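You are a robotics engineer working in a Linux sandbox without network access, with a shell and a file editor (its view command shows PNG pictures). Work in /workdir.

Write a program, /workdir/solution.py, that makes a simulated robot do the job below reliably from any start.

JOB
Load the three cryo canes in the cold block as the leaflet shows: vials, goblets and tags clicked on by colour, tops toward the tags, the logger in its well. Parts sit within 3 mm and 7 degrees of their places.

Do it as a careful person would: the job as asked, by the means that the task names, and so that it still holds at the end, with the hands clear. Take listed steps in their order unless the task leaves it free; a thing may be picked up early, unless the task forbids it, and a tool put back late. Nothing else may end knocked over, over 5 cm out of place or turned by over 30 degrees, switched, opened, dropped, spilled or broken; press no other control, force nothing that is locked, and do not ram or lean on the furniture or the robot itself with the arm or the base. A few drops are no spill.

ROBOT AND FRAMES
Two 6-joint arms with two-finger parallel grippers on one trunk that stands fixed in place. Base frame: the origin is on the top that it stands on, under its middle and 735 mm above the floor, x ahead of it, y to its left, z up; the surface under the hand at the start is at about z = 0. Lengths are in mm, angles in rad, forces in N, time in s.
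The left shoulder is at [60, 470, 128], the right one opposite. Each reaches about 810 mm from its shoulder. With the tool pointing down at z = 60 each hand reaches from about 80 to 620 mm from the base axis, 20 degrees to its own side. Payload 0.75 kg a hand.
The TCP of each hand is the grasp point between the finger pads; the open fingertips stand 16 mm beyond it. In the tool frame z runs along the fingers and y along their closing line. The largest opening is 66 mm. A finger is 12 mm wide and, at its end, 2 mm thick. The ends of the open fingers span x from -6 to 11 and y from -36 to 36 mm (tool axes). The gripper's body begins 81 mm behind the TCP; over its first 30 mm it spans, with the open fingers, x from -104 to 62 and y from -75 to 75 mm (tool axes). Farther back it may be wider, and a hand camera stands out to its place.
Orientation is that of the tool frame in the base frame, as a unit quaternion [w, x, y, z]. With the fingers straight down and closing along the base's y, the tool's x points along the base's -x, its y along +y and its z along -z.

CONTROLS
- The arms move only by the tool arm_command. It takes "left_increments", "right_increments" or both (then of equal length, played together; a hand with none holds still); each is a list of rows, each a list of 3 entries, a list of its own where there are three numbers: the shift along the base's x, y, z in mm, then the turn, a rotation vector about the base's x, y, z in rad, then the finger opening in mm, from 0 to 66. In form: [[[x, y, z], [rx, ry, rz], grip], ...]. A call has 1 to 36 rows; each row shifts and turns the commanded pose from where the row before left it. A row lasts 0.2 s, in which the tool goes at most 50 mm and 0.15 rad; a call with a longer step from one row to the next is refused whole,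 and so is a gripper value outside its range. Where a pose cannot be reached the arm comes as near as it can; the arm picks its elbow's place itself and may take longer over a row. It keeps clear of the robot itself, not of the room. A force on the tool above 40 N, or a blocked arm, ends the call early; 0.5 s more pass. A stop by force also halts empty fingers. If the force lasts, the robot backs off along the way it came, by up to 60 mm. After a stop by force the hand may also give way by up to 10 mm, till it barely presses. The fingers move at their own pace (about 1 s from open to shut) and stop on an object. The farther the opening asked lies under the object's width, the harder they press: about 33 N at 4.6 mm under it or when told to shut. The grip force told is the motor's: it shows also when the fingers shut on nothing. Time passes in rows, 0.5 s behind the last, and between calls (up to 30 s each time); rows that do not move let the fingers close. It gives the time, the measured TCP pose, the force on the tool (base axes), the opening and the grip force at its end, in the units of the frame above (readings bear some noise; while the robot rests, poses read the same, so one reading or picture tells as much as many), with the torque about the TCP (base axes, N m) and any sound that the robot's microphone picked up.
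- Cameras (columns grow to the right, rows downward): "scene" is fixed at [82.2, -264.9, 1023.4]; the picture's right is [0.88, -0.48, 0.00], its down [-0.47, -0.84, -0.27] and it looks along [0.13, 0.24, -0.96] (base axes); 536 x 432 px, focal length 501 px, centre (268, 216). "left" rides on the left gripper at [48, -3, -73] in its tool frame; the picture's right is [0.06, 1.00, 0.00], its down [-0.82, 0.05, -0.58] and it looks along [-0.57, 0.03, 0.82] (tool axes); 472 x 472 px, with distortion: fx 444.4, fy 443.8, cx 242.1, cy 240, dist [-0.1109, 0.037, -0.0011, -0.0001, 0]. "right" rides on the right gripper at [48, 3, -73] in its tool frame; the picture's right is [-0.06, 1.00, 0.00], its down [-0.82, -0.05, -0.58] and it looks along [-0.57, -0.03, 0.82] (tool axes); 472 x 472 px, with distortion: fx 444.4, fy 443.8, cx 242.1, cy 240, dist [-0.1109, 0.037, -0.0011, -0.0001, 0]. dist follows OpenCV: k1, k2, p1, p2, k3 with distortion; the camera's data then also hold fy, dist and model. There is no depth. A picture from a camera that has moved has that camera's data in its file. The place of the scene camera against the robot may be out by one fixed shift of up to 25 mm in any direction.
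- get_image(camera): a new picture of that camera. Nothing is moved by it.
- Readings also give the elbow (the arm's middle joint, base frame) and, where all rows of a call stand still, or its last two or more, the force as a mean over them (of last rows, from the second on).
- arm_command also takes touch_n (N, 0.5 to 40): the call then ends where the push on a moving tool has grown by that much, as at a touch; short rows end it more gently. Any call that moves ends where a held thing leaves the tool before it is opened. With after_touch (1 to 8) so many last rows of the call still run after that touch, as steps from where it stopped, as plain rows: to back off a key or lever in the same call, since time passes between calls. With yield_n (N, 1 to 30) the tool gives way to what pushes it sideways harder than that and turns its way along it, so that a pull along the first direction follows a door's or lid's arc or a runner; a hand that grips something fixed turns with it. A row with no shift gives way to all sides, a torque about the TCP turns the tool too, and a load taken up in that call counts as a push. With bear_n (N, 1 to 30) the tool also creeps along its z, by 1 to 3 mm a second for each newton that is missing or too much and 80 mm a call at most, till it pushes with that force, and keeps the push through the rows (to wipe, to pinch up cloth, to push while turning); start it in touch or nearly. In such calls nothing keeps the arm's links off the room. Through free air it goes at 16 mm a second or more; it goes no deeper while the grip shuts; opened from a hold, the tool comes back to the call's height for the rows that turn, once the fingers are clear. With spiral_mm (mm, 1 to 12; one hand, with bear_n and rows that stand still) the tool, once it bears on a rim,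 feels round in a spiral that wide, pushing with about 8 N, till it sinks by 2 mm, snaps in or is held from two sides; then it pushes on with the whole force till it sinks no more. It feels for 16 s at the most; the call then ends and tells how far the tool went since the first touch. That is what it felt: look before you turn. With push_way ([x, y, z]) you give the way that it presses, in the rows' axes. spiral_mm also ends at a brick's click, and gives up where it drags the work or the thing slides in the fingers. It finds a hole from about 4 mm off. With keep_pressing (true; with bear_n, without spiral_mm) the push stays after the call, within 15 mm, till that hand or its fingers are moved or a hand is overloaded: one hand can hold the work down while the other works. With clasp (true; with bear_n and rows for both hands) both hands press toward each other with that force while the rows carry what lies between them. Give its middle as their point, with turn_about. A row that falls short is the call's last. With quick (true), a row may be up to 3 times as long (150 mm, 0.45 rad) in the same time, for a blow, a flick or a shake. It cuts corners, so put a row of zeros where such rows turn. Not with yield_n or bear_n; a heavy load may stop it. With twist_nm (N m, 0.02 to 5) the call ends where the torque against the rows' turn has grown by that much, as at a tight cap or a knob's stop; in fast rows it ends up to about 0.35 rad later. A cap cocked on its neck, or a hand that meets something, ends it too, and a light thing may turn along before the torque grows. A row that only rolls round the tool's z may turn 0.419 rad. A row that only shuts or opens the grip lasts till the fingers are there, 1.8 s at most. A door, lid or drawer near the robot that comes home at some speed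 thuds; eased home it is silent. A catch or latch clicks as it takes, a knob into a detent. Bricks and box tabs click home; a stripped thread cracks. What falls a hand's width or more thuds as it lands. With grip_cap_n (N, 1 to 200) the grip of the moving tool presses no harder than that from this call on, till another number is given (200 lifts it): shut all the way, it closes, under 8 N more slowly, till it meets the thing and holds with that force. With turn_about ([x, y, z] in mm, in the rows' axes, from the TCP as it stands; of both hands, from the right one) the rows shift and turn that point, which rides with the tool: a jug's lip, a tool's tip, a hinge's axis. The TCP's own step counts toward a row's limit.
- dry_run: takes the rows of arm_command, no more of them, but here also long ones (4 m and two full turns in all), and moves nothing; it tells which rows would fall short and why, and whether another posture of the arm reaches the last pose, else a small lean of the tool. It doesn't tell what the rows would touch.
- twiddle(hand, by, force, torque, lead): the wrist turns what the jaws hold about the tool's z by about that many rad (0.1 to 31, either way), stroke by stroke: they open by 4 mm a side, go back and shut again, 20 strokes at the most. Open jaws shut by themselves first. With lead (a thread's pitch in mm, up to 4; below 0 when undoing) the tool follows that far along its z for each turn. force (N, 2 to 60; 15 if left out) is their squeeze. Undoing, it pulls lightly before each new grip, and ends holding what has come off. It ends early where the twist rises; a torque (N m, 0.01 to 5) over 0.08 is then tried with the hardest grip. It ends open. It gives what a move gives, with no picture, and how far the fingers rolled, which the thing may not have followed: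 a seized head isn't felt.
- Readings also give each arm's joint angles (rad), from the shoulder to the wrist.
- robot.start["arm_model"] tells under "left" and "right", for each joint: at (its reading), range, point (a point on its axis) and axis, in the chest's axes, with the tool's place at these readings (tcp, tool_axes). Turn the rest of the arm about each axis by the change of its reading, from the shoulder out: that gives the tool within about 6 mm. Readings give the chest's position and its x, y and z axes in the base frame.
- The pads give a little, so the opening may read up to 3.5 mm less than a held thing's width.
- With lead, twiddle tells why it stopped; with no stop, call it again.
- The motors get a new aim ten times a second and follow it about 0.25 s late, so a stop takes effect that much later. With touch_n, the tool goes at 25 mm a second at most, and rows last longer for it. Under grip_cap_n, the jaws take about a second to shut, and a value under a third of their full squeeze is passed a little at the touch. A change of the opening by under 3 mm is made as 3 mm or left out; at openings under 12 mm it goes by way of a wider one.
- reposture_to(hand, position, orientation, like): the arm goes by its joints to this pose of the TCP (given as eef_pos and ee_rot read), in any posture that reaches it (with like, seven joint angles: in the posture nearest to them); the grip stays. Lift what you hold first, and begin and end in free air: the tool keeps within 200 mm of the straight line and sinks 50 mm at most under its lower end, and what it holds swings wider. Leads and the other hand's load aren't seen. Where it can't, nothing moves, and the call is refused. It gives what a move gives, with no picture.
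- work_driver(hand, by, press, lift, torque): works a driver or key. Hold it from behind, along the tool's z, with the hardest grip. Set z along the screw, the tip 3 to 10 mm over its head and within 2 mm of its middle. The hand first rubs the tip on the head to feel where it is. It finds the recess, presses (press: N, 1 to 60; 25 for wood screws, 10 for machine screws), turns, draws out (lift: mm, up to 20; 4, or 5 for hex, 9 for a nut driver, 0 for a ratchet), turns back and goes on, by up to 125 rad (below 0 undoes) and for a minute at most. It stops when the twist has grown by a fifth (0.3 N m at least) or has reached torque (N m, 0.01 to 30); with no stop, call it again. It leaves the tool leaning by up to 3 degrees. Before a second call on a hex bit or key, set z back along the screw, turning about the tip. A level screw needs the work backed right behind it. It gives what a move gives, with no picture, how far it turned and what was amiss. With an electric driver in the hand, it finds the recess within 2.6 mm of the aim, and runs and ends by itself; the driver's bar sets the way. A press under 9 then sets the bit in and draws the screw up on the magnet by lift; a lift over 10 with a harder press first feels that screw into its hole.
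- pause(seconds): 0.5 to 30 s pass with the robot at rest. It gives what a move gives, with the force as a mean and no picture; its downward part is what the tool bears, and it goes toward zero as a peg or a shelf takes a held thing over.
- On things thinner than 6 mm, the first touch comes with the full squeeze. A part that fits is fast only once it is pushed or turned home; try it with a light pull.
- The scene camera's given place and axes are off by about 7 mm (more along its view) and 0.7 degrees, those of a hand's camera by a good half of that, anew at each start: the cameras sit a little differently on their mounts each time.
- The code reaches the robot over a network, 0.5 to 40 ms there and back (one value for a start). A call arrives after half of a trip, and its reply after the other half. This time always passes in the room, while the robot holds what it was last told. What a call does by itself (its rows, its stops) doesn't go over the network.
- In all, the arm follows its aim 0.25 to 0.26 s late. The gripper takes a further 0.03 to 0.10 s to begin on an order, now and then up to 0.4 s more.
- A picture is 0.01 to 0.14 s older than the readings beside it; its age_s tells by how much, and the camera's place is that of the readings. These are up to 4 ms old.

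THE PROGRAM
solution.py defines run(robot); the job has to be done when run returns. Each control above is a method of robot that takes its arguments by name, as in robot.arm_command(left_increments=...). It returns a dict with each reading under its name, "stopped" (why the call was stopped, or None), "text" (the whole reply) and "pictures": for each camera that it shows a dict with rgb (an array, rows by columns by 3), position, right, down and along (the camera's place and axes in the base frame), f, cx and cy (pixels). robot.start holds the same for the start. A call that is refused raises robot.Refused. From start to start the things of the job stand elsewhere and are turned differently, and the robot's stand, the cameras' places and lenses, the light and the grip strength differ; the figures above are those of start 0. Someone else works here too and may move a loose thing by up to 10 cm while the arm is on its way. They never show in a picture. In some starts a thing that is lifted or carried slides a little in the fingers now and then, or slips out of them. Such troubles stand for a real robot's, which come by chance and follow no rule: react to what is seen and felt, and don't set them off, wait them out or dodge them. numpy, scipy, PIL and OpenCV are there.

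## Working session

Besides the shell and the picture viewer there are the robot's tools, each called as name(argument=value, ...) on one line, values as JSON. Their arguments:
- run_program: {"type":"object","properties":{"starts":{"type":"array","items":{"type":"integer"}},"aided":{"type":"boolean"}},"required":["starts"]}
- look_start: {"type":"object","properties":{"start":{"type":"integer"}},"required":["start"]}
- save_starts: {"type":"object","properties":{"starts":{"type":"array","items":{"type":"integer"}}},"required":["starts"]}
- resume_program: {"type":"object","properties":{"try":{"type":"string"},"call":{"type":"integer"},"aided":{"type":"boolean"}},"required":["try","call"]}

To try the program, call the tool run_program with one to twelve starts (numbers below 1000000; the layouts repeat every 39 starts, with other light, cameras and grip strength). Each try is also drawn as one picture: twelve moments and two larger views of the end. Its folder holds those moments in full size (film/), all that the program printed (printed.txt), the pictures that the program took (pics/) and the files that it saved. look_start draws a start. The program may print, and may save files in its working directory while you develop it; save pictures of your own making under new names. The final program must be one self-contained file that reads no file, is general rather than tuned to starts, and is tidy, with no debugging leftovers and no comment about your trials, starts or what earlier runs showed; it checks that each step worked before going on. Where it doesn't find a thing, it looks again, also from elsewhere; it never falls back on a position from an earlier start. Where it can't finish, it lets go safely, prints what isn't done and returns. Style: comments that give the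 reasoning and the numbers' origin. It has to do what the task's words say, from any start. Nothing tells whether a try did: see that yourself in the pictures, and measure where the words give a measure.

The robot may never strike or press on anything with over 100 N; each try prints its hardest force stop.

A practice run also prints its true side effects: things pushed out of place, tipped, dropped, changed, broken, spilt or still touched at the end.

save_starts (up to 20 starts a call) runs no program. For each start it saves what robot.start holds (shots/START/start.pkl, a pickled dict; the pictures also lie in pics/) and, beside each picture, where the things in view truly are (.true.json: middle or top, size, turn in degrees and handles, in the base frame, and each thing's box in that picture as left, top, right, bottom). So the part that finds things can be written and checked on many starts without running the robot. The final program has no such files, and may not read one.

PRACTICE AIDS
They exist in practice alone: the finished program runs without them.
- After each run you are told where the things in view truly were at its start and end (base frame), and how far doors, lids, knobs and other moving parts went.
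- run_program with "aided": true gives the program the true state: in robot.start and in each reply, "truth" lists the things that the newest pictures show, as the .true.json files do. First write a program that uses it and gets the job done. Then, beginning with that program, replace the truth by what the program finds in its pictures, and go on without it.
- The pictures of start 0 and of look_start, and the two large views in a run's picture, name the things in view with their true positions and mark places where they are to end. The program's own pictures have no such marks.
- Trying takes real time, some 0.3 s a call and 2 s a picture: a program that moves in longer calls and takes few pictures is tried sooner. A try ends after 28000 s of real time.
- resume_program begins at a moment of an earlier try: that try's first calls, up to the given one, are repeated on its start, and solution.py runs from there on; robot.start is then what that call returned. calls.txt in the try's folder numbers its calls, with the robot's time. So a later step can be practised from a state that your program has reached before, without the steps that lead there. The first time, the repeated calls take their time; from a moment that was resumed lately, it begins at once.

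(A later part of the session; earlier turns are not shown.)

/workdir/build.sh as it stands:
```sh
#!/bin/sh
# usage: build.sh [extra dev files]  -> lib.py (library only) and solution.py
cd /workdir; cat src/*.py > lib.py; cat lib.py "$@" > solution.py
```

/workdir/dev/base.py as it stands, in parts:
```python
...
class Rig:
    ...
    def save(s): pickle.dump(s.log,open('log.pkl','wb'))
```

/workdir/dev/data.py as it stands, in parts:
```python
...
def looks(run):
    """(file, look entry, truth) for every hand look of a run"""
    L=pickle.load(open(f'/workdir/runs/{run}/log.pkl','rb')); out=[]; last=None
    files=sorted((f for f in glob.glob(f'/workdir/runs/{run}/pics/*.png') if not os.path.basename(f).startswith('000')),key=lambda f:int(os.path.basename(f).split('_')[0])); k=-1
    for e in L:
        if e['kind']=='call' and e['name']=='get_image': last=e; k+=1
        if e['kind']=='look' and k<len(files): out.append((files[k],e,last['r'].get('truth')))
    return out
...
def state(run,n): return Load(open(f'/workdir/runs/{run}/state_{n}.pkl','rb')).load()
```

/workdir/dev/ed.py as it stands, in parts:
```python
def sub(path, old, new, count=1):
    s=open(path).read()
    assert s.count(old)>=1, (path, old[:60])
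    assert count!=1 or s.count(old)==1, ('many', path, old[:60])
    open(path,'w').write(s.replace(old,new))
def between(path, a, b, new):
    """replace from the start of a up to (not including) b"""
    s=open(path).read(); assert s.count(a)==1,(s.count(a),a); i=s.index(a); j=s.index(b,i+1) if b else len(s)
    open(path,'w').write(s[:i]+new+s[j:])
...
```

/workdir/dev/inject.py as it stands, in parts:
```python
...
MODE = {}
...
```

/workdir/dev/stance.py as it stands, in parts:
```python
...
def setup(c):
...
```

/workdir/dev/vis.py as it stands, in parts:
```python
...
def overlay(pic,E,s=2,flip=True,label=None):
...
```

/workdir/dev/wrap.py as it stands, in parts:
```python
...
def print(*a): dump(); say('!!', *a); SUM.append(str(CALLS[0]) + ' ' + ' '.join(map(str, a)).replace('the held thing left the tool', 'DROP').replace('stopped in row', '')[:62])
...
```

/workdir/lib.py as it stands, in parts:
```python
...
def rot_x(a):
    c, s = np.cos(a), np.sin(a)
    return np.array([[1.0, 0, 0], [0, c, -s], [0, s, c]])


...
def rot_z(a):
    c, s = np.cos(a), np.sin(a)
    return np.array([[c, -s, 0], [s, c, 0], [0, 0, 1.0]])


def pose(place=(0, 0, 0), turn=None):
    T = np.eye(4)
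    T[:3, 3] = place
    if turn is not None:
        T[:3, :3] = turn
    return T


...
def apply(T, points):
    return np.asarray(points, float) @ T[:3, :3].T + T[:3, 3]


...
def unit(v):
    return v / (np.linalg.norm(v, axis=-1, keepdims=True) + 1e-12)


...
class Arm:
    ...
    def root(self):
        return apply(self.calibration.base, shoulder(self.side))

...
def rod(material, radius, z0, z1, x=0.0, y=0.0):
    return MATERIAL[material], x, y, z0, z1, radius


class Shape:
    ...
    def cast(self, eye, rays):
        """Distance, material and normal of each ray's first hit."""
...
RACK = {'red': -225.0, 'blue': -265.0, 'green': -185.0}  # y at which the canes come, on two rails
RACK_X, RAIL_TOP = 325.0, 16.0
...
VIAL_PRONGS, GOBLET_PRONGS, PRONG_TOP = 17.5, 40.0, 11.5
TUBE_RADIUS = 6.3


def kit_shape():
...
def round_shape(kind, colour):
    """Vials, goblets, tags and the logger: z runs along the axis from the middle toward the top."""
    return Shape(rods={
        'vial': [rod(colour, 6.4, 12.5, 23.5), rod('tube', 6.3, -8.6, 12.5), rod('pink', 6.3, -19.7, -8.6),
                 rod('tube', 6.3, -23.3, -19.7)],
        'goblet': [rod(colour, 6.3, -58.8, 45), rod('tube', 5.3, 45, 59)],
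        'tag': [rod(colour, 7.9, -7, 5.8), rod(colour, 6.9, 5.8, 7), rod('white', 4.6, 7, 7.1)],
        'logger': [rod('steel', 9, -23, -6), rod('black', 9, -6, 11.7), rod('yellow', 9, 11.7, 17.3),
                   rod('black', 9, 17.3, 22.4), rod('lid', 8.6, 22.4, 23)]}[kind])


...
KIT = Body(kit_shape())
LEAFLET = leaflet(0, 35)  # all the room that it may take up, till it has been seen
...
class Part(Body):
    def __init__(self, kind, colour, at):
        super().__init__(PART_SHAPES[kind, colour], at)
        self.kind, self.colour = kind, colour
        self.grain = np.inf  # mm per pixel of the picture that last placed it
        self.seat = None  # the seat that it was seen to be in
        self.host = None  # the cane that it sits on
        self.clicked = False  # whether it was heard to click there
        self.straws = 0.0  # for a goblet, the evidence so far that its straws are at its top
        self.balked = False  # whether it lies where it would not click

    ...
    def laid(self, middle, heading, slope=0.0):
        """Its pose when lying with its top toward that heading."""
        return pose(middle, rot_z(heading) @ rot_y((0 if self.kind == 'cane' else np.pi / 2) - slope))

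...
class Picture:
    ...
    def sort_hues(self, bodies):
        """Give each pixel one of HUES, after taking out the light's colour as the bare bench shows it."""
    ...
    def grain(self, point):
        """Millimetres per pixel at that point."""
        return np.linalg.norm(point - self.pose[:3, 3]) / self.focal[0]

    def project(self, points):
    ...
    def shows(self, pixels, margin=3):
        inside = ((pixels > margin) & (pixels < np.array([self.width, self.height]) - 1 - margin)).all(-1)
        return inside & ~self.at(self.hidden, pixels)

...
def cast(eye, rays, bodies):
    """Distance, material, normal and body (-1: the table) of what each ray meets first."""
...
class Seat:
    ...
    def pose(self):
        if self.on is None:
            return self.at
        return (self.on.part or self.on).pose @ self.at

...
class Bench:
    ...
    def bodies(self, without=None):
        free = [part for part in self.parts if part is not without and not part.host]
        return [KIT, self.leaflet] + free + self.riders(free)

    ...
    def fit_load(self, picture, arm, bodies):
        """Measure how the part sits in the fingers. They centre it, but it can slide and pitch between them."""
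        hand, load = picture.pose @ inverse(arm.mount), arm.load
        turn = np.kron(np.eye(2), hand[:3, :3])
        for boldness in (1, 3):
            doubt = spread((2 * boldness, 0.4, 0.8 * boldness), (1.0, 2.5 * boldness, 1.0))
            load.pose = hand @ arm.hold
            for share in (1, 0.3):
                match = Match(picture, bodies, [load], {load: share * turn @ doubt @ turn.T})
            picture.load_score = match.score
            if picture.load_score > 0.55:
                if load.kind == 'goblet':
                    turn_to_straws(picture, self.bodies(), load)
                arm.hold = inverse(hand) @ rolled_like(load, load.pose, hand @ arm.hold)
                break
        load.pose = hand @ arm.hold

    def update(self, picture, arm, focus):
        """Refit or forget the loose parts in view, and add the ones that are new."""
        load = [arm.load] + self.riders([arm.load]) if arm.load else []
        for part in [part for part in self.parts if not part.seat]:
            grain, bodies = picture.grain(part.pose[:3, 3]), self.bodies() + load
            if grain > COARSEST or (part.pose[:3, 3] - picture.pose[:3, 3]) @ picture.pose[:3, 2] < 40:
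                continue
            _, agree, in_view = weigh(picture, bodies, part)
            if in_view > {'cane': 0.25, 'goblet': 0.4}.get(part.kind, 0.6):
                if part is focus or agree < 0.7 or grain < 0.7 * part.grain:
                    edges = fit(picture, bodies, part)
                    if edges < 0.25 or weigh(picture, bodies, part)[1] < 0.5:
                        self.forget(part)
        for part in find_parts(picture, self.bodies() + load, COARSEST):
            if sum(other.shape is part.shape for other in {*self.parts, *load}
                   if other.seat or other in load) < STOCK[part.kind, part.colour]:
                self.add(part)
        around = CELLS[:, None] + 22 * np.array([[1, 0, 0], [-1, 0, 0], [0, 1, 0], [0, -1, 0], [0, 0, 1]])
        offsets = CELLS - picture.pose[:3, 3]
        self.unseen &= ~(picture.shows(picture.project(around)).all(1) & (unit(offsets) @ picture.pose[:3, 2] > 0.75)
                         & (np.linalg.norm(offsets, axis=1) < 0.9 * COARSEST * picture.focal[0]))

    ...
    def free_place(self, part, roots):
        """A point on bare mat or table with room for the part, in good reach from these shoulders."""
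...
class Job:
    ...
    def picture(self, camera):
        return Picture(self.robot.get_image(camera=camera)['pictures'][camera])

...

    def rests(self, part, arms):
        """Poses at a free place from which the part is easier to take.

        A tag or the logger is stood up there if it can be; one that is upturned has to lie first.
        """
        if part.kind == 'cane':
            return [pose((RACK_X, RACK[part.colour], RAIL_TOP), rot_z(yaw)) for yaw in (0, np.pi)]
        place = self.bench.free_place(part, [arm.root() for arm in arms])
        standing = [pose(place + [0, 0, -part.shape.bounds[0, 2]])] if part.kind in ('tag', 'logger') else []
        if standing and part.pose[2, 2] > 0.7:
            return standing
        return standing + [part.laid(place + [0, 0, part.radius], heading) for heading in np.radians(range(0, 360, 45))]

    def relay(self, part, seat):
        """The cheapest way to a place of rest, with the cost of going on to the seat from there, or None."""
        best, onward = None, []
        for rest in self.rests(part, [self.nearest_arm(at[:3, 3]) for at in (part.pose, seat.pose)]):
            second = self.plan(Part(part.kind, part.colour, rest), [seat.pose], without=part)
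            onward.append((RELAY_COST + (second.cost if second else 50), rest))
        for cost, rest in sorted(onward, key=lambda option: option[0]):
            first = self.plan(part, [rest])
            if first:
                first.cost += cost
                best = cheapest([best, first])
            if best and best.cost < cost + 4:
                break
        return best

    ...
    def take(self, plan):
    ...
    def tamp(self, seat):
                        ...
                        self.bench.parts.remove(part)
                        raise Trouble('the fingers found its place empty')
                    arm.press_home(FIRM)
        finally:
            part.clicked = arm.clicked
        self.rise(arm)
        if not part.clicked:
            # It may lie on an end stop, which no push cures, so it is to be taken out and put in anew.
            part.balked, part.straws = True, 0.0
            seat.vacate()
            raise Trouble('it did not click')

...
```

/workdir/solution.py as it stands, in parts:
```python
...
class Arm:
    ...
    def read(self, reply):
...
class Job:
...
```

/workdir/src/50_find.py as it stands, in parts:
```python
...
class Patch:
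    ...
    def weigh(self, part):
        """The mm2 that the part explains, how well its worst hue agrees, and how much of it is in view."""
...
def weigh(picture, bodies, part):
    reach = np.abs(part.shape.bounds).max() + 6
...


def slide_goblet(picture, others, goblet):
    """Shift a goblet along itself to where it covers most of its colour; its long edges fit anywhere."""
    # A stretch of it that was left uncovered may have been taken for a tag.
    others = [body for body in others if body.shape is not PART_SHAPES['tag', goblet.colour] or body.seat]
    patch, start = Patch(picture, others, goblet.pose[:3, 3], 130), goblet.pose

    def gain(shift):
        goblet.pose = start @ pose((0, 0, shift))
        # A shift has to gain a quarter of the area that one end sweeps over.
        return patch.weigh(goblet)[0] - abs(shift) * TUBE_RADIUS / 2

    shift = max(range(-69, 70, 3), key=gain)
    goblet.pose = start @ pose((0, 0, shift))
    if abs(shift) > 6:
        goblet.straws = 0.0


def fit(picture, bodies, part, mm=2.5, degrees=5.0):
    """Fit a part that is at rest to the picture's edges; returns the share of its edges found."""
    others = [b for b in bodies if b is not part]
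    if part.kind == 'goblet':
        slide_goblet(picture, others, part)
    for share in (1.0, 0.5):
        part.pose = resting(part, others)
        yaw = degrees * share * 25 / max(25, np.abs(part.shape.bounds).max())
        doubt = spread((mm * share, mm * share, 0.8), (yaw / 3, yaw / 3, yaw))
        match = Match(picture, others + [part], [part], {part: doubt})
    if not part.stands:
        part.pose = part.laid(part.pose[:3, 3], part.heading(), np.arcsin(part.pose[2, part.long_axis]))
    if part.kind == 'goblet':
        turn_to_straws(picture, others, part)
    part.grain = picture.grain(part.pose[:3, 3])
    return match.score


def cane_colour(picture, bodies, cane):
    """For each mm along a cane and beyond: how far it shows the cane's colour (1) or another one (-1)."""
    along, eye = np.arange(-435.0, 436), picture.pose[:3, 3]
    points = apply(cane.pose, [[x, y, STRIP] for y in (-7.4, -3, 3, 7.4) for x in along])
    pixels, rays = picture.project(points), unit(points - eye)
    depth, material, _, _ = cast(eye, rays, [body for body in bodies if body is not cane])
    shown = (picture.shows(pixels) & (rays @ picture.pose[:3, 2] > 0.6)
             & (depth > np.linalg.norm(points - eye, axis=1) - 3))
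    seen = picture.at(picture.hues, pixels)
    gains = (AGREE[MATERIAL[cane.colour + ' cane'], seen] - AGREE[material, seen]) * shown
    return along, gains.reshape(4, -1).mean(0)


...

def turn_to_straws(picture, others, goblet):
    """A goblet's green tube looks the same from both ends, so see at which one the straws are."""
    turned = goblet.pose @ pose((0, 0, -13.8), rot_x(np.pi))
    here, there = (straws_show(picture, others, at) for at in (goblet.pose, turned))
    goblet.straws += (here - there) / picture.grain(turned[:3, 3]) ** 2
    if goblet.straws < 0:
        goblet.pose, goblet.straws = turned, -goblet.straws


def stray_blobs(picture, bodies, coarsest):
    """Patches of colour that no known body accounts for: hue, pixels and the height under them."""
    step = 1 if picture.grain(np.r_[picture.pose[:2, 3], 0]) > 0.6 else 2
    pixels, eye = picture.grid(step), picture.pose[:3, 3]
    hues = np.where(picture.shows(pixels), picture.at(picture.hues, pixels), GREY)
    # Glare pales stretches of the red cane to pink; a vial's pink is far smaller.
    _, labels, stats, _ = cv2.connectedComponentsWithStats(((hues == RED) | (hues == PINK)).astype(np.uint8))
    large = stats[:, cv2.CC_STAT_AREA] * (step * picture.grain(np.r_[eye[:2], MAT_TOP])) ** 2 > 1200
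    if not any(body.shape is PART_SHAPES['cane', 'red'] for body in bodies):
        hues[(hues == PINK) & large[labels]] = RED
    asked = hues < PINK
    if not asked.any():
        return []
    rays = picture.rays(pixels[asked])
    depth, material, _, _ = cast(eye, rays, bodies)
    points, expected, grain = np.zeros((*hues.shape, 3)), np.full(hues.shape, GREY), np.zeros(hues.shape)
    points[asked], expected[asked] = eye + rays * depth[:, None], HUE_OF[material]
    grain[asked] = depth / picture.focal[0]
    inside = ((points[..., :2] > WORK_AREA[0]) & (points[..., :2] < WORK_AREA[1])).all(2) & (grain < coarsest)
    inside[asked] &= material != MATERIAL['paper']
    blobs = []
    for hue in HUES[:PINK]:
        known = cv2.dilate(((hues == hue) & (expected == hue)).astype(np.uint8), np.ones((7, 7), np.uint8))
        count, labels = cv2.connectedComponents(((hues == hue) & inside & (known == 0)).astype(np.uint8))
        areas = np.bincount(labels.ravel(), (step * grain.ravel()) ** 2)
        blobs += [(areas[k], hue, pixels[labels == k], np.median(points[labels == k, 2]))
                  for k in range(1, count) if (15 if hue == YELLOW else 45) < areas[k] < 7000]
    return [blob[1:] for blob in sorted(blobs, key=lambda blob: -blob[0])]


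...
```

View /workdir/v/a.png

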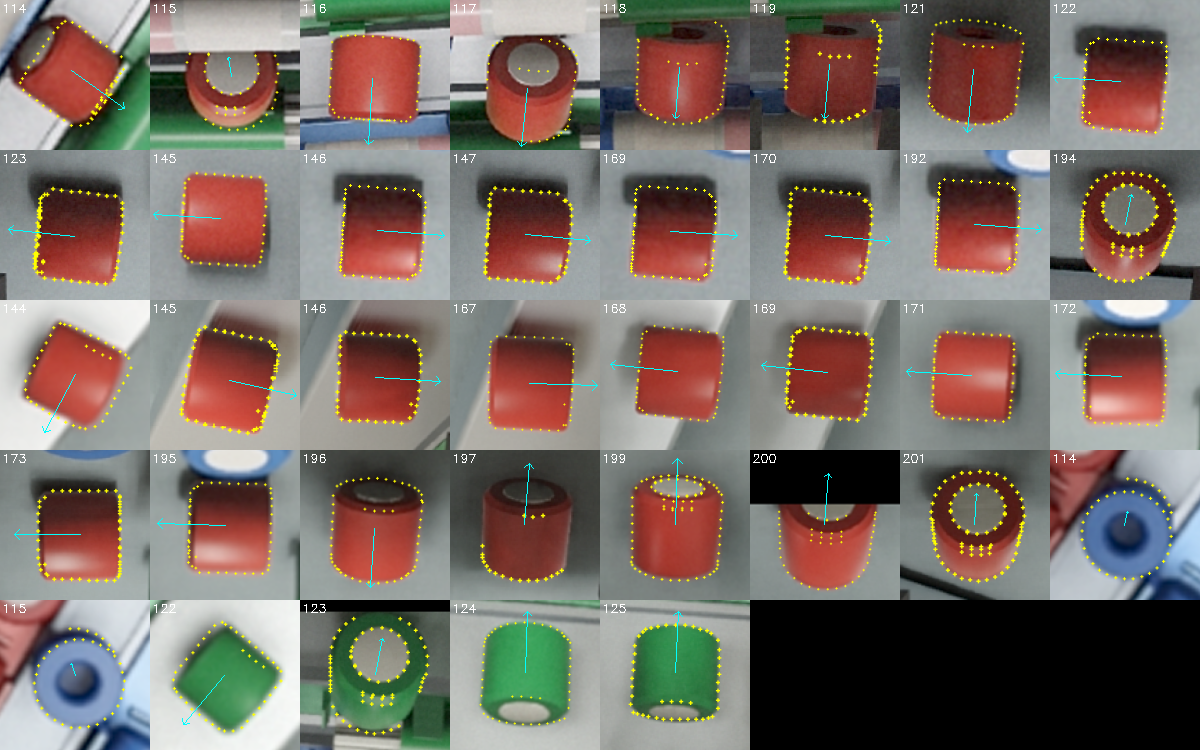

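```bash
cd /workdir; export OMP_NUM_THREADS=1 OPENBLAS_NUM_THREADS=1; cat dev/ed.py; grep -n "straws" src/*.py; PYTHONPATH=dev python - <<'E'
from ed import *
sub(M,"TUBE_RADIUS = 6.3\n","TUBE_RADIUS = 6.3\nGOBLET_TUBE = (-58.8, 45.7)  # the ends of a goblet's green tube; the straws stand out beyond it\n")
sub(M,"[rod(colour, 6.3, -58.8, 45), rod('tube', 5.3, 45, 59)]","[rod(colour, 6.3, *GOBLET_TUBE), rod('tube', 5.3, GOBLET_TUBE[1], 59)]")
sub(M,"self.straws = 0.0  # for a goblet, the evidence so far that its straws are at its top","self.evidence = 0.0  # for a goblet or tag, how much has been seen for its being this way round")
sub(F,"goblet.straws = 0.0","goblet.evidence = 0.0")
sub(F,"""    if part.kind == 'goblet':
        turn_to_straws(picture, others, part)
""","""    turn_to_top(picture, others, part)
""")
between(F,"def turn_to_straws","def stray_blobs",'''def label_shows(picture, others, at):
    """Evidence for the white label on a tag in this pose, by how squarely its place faces the camera."""
    eye, points = picture.pose[:3, 3], apply(at, [[x, y, 7] for x in (-2, 0, 2) for y in (-2, 0, 2)])
    pixels, rays = picture.project(points), unit(points - eye)
    shown = picture.shows(pixels) & (cast(eye, rays, others)[0] > np.linalg.norm(points - eye, axis=1))
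    seen = picture.at(picture.hues, pixels)
    votes = 1.0 * (seen >= GREY) - (seen < PINK)
    return np.mean(votes * shown * np.maximum(-rays @ at[:3, 2] - 0.15, 0))


def turn_to_top(picture, others, part):
    """A goblet's tube and a tag have the same outline both ways round, so see where the straws or the label are."""
    if part.kind in ('goblet', 'tag'):
        top_shows, shift = (straws_show, sum(GOBLET_TUBE)) if part.kind == 'goblet' else (label_shows, 0)
        turned = part.pose @ pose((0, 0, shift), rot_x(np.pi))
        here, there = (top_shows(picture, others, at) for at in (part.pose, turned))
        part.evidence += (here - there) / picture.grain(turned[:3, 3]) ** 2
        if part.evidence < 0:
            part.pose, part.evidence = turned, -part.evidence


''')
sub(F,"def cane_colour(",'''def fit_toppled(picture, bodies, tag):
    """Fit a tag that has toppled, in every stance: it is about as long as wide, so only its edges tell them apart."""
    start, evidence, tries = tag.pose, tag.evidence, []
    middle = start[:3, 3]
    for at in [start, pose(middle, rot_x(np.pi)), *(tag.laid(middle, h) for h in np.radians(range(0, 360, 20)))]:
        tag.pose, tag.evidence = at, np.inf
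        edges = fit(picture, bodies, tag, 1.5, 8.0)
        # Its colour covers some 220 mm2. Of two stances that fit alike, it keeps the one it had.
        kept = abs(tag.pose[:3, 2] @ start[:3, 2]) > 0.85
        tries.append((edges + weigh(picture, bodies, tag)[0] / 220 + 0.05 * kept, edges, kept, tag.pose))
    _, edges, kept, at = max(tries, key=lambda t: t[0])
    tag.pose, tag.evidence = at @ pose(turn=rot_x(np.pi * (at[:3, 2] @ start[:3, 2] < 0))), evidence * kept
    turn_to_top(picture, [body for body in bodies if body is not tag], tag)
    return edges


def cane_colour(''')
sub(B,"""                if load.kind == 'goblet':
                    turn_to_straws(picture, self.bodies(), load)
""","""                turn_to_top(picture, self.bodies(), load)
""")
sub(B,"""                    edges = fit(picture, bodies, part)
""","""                    edges = fit(picture, bodies, part)
                    if part is focus and part.kind == 'tag' and (part.pose[2, 2] < 0.7 or edges < 0.55):
                        edges = fit_toppled(picture, bodies, part)
""")
sub(J,"part.balked, part.straws = True, 0.0","part.balked, part.evidence = True, 0.0")
E
./build.sh dev/wrap.py; grep -n "def stray_blobs" -B4 src/50_find.py | head; cd dev; cat > stance2.py <<'E'
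from stance import *
ims=[]; prev=None
for c in cases:
    pic,others,part=setup(c)
    if prev is not None and prev[0]==c[0] and c[1]-prev[1]==1 and np.linalg.norm(prev[2].pose[:3,3]-part.pose[:3,3])<8:
        part.pose=pose(part.pose[:3,3],prev[2].pose[:3,:3]); part.evidence=prev[2].evidence
    start=part.pose.copy()
    fit(pic,others+[part],part); ed=fit_toppled(pic,others+[part],part); prev=(c[0],c[1],part)
    h=int(14/pic.grain(start[:3,3]))
    im=cv2.resize(overlay(pic,[part],pic.project(start[:3,3]),(h,h),max(1,round(75/h)),others+[part]),(150,150),interpolation=cv2.INTER_AREA)
    a,b=(pic.project(apply(part.pose,[[0,0,0],[0,0,12]]))-pic.project(start[:3,3]))*75/h+75
    cv2.arrowedLine(im,tuple(a.astype(int)),tuple(b.astype(int)),(0,255,255),1); cv2.putText(im,f'{c[1]} {ed:.2f} {part.evidence:.1f}',(2,12),0,.4,(255,255,255),1); ims.append(im)
save(ims,cols=8)
E
python stance2.py
```

```text
def sub(path, old, new, count=1):
    s=open(path).read()
    assert s.count(old)>=1, (path, old[:60])
    assert count!=1 or s.count(old)==1, ('many', path, old[:60])
    open(path,'w').write(s.replace(old,new))
def between(path, a, b, new):
    """replace from the start of a up to (not including) b"""
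    s=open(path).read(); assert s.count(a)==1,(s.count(a),a); i=s.index(a); j=s.index(b,i+1) if b else len(s)
    open(path,'w').write(s[:i]+new+s[j:])
H,A,M,S,F,R,B,J=['/workdir/src/'+n+'.py' for n in '10_head 20_arm 30_model 40_see 50_find 60_room 70_bench 80_job'.split()]
src/30_model.py:228:        self.straws = 0.0  # for a goblet, the evidence so far that its straws are at its top
src/50_find.py:95:        goblet.straws = 0.0
src/50_find.py:111:        turn_to_straws(picture, others, part)
src/50_find.py:149:def straws_show(picture, others, at):
src/50_find.py:150:    """Evidence for straws on a goblet in this pose: their place is streaked, and brighter than its flanks."""
src/50_find.py:166:def turn_to_straws(picture, others, goblet):
src/50_find.py:167:    """A goblet's green tube looks the same from both ends, so see at which one the straws are."""
src/50_find.py:169:    here, there = (straws_show(picture, others, at) for at in (goblet.pose, turned))
src/50_find.py:170:    goblet.straws += (here - there) / picture.grain(turned[:3, 3]) ** 2
src/50_find.py:171:    if goblet.straws < 0:
src/50_find.py:172:        goblet.pose, goblet.straws = turned, -goblet.straws
src/70_bench.py:149:                    turn_to_straws(picture, self.bodies(), load)
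src/80_job.py:516:            part.balked, part.straws = True, 0.0
198-        if part.evidence < 0:
199-            part.pose, part.evidence = turned, -part.evidence
200-
201-
202:def stray_blobs(picture, bodies, coarsest):
```

View /workdir/v/a.png

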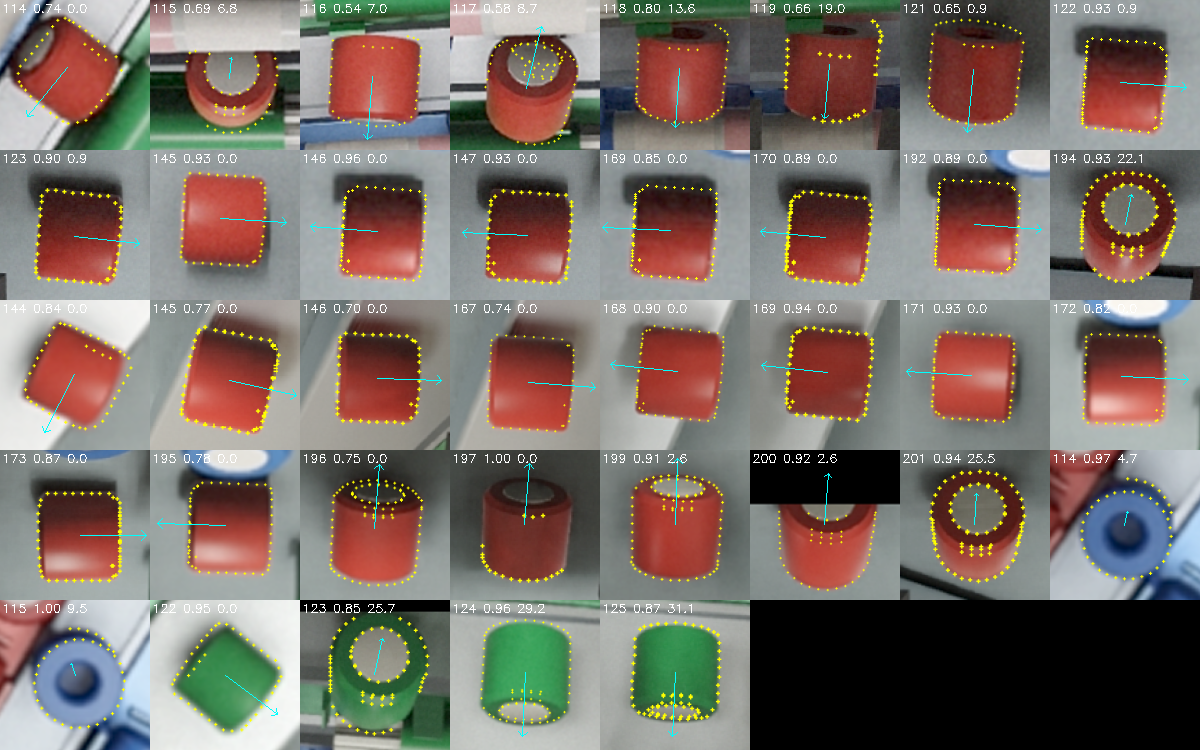

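```bash
cd /workdir; export OMP_NUM_THREADS=1 OPENBLAS_NUM_THREADS=1; PYTHONPATH=dev python - <<'E'
from ed import *
sub(F,"""    middle = start[:3, 3]
    for at in [start, pose(middle, rot_x(np.pi)), *(tag.laid(middle, h) for h in np.radians(range(0, 360, 20)))]:
""","""    standing = [pose(start[:3, 3], rot_x(turn)) for turn in (0, np.pi)]
    lying = [tag.laid(start[:3, 3], heading) for heading in np.radians(range(0, 360, 20))]
    for at in [start, *standing, *lying]:
""")
between(J,"    def rests(self","    def relay(",'''    def rests(self, part, arms):
        """Poses at a free place from which the part is easier to take.

        A tag or the logger is stood up there if it can be. One that is upturned has to lie first,
        and before that it may have to be brought to where the hand has room to lean.
        """
        if part.kind == 'cane':
            return [pose((RACK_X, RACK[part.colour], RAIL_TOP), rot_z(yaw)) for yaw in (0, np.pi)]
        place = self.bench.free_place(part, [arm.root() for arm in arms])
        lying = [part.laid(place + [0, 0, part.radius], heading) for heading in np.radians(range(0, 360, 45))]
        if part.kind not in ('tag', 'logger'):
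            return lying
        upright, upturned = (pose(place + [0, 0, -part.shape.bounds[0, 2]], rot_x(turn)) for turn in (0, np.pi))
        return [upright] if part.pose[2, 2] > 0.7 else [upturned if part.stands else upright] + lying

''')
E
./build.sh dev/wrap.py; cd dev; cat > labelchk.py <<'E'
from data import *
import glob
for d in sorted(glob.glob('../runs/02[012]_*')):
    run=os.path.basename(d)
    if not os.path.exists(d+'/log.pkl'): continue
    vals=[[],[]]
    for k,(fn,e,t) in enumerate(looks(run)):
        tags=[p for p in e['parts'] if p[0]=='tag' and not p[3] and p[2][2,2]>0.7 and np.linalg.norm(p[2][:3,3]-e['pose'][:3,3])<440 and unit(p[2][:3,3]-e['pose'][:3,3])@e['pose'][:3,2]>0.9]
        held=e['load'] and e['load'][0]=='tag'
        if not held and (not tags or k%3): continue
        pic=picture(fn,e); P=[Part(*y[:3]) for y in e['parts']]; pic.sort_hues([KIT,LEAFLET]+P)
        if held:
            pic.hidden[:]=False
            vals[1].append(label_shows(pic,[KIT],e['load'][2]))
        else:
            for p in tags: vals[0].append(label_shows(pic,[KIT],p[2]))
    print(run,*[np.round(np.percentile(v,[0,10,50]),2) if v else None for v in vals],len(vals[0]),len(vals[1]))
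E
python labelchk.py; ls ../runs/023_start104/state*; python - <<'E'
from data import *
import time
j=state('023_start104',659)
for a in j.arms: a.allows=lambda p: True
seat=[s for s in j.seats if s.kind=='tag' and s.colour=='blue'][0]
part=j.bench.missed[-1]; print(part,part.pose); j.bench.parts.append(part)
t=time.time(); p=j.relay(part,seat); print(p and (p.cost,p.arm.name,p.start@p.grip,p.end,p.opening),time.time()-t)
E
```

```text
021_start10 [0.   0.   0.61] [0.48 0.67 0.72] 15 9
021_start18 [0.   0.04 0.44] [0.64 0.64 0.72] 14 9
021_start19 [0.   0.   0.52] [0.72 0.73 0.74] 16 9
021_start20 [0.   0.   0.24] [0.64 0.64 0.7 ] 13 9
021_start25 [0. 0. 0.] [0.48 0.48 0.72] 7 9
021_start6 [0.  0.  0.3] [0.4  0.49 0.69] 11 12
021_start63 [0.   0.   0.61] [0.49 0.5  0.71] 14 9
021_start9 [0.   0.07 0.35] [0.54 0.6  0.7 ] 2 9
022_start29 [0.   0.   0.44] [0.63 0.7  0.72] 17 9
022_start30 [0.   0.14 0.43] [0.48 0.48 0.72] 5 12
022_start31 [0.   0.   0.41] [0.16 0.42 0.72] 11 9
022_start32 [0.   0.17 0.7 ] [0.42 0.43 0.72] 5 15
022_start33 [0.   0.   0.62] [0.72 0.72 0.73] 10 9
022_start35 [0.   0.07 0.34] [0.66 0.72 0.74] 3 9
022_start37 [0.   0.   0.68] [0.16 0.6  0.71] 10 9
022_start38 [0.   0.   0.69] [0.55 0.55 0.71] 11 9
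../runs/023_start104/state_244.pkl
../runs/023_start104/state_252.pkl
../runs/023_start104/state_333.pkl
../runs/023_start104/state_651.pkl
../runs/023_start104/state_655.pkl
../runs/023_start104/state_659.pkl
../runs/023_start104/state_663.pkl
../runs/023_start104/state_667.pkl
blue tag [[  1.     0.    -0.   223.08]
 [  0.    -1.    -0.   145.17]
 [ -0.     0.    -1.    37.05]
 [  0.     0.     0.     1.  ]]
(np.float64(56.20660880962648), 'left', array([[  1.  ,   0.  ,  -0.  , 223.08],
       [  0.  ,  -1.  ,  -0.  , 145.16],
       [ -0.  ,   0.  ,  -1.  ,  34.25],
       [  0.  ,   0.  ,   0.  ,   1.  ]]), array([[ -0.77,   0.64,   0.  , 400.  ],
       [  0.64,   0.77,  -0.  , 140.  ],
       [ -0.  ,  -0.  ,  -1.  ,  15.  ],
       [  0.  ,   0.  ,   0.  ,   1.  ]]), np.float64(28.77972081330263)) 2.1188039779663086
```

```bash
cd /workdir; cat dev/cfg.py dev/inject.py; cat dev/tags.py
```

```text
NOPRESS, ONSTOP, DROPS = 0,0,4

# ---- test only: made-up mishaps
import os, random
RNG = random.Random()
MODE = {}
_init = Job.__init__
def init(self, robot):
    _init(self, robot)
    RNG.seed(str(robot.start['left_eef_pos']) + str(robot.start['right_eef_pos']))
    tubes = [s for s in self.seats if s.kind in ('vial', 'goblet')]
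    on = [s for s in self.seats if s.on]
    for s in RNG.sample(on, NOPRESS): MODE[str(s)] = 'nopress'
    for s in RNG.sample(tubes[:10], ONSTOP) + RNG.sample(tubes[10:], min(1, ONSTOP)): MODE[str(s)] = 'onstop'
    groups = [self.seats[:3], tubes[:10], tubes[:10], tubes[10:], self.seats[15:18], self.seats[18:], tubes[:10], self.seats[15:18]]
    for g in RNG.sample(groups, DROPS): MODE[str(RNG.choice(g))] = 'drop'
    say('MODE', MODE)
Job.__init__ = init
_insert = Job.insert
def insert(self, plan, seat):
    mode = MODE.pop(str(seat), None); arm = plan.arm
    if mode: say('INJECT', mode, seat)
    if mode == 'drop':
        goal = self.lifted(arm, rolled_like(plan.part, seat.pose, plan.end) @ inverse(arm.hold))
        self.rise(arm); postures = self.route(arm, goal)
        arm.follow(postures[:max(1, int(len(postures) * RNG.random() ** 0.7 + 0.5))])
        say('   dropping at', (arm.hand() @ arm.hold)[:3, 3])
        arm.set_grip(arm.width + 8); arm.set_grip(0)
        raise Trouble('DROP injected')
    if not mode: return _insert(self, plan, seat)
    at, perched, home = seat.at, PERCHED[seat.kind], Arm.press_home
    if mode == 'onstop':
        seat.at = pose((RNG.choice((-1, 1)) * 3.6, 0, 1.5)) @ at; PERCHED[seat.kind] = 9
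    else: Arm.press_home = lambda *a: None
    try: return _insert(self, plan, seat)
    finally: seat.at, PERCHED[seat.kind], Arm.press_home = at, perched, home
Job.insert = insert
from data import *
ims=[]
for r in sys.argv[1:]:
    LK=looks(r); f,e,t=[x for x in LK if x[1]['pose'][2,3]>200 and x[1]['name']=='left'][-1]; p=picture(f,e)
    im=rect(p,(241,135),0,(58,45),2.5,42); cv2.putText(im,r[4:],(4,215),0,.5,(0,0,0),2); ims.append(im)
    print(r,open(f'/workdir/runs/{r}/notes.txt').read().count('heard snap'),end='; ')
save(ims,cols=4)
```

```bash
cd /workdir; cat > dev/tagtest.py <<'E'

_init2 = Job.__init__
def init2(self, robot):
    _init2(self, robot)
    self.seats = [s for s in self.seats if s.kind in ('cane', 'tag', 'logger') or s.kind == 'vial' and s.number == 1]
    for s in self.seats:
        if s.kind in ('tag', 'logger'): MODE[str(s)] = 'drop'
Job.__init__ = init2
E
echo "NOPRESS, ONSTOP, DROPS = 0,0,0" > dev/cfg.py; ./build.sh dev/wrap.py dev/cfg.py dev/inject.py dev/tagtest.py; python -c "import ast;ast.parse(open('solution.py').read())"; df -h /workdir | tail -1
```

```text
/dev/vda        252G  3.5G   78G   5% /
```

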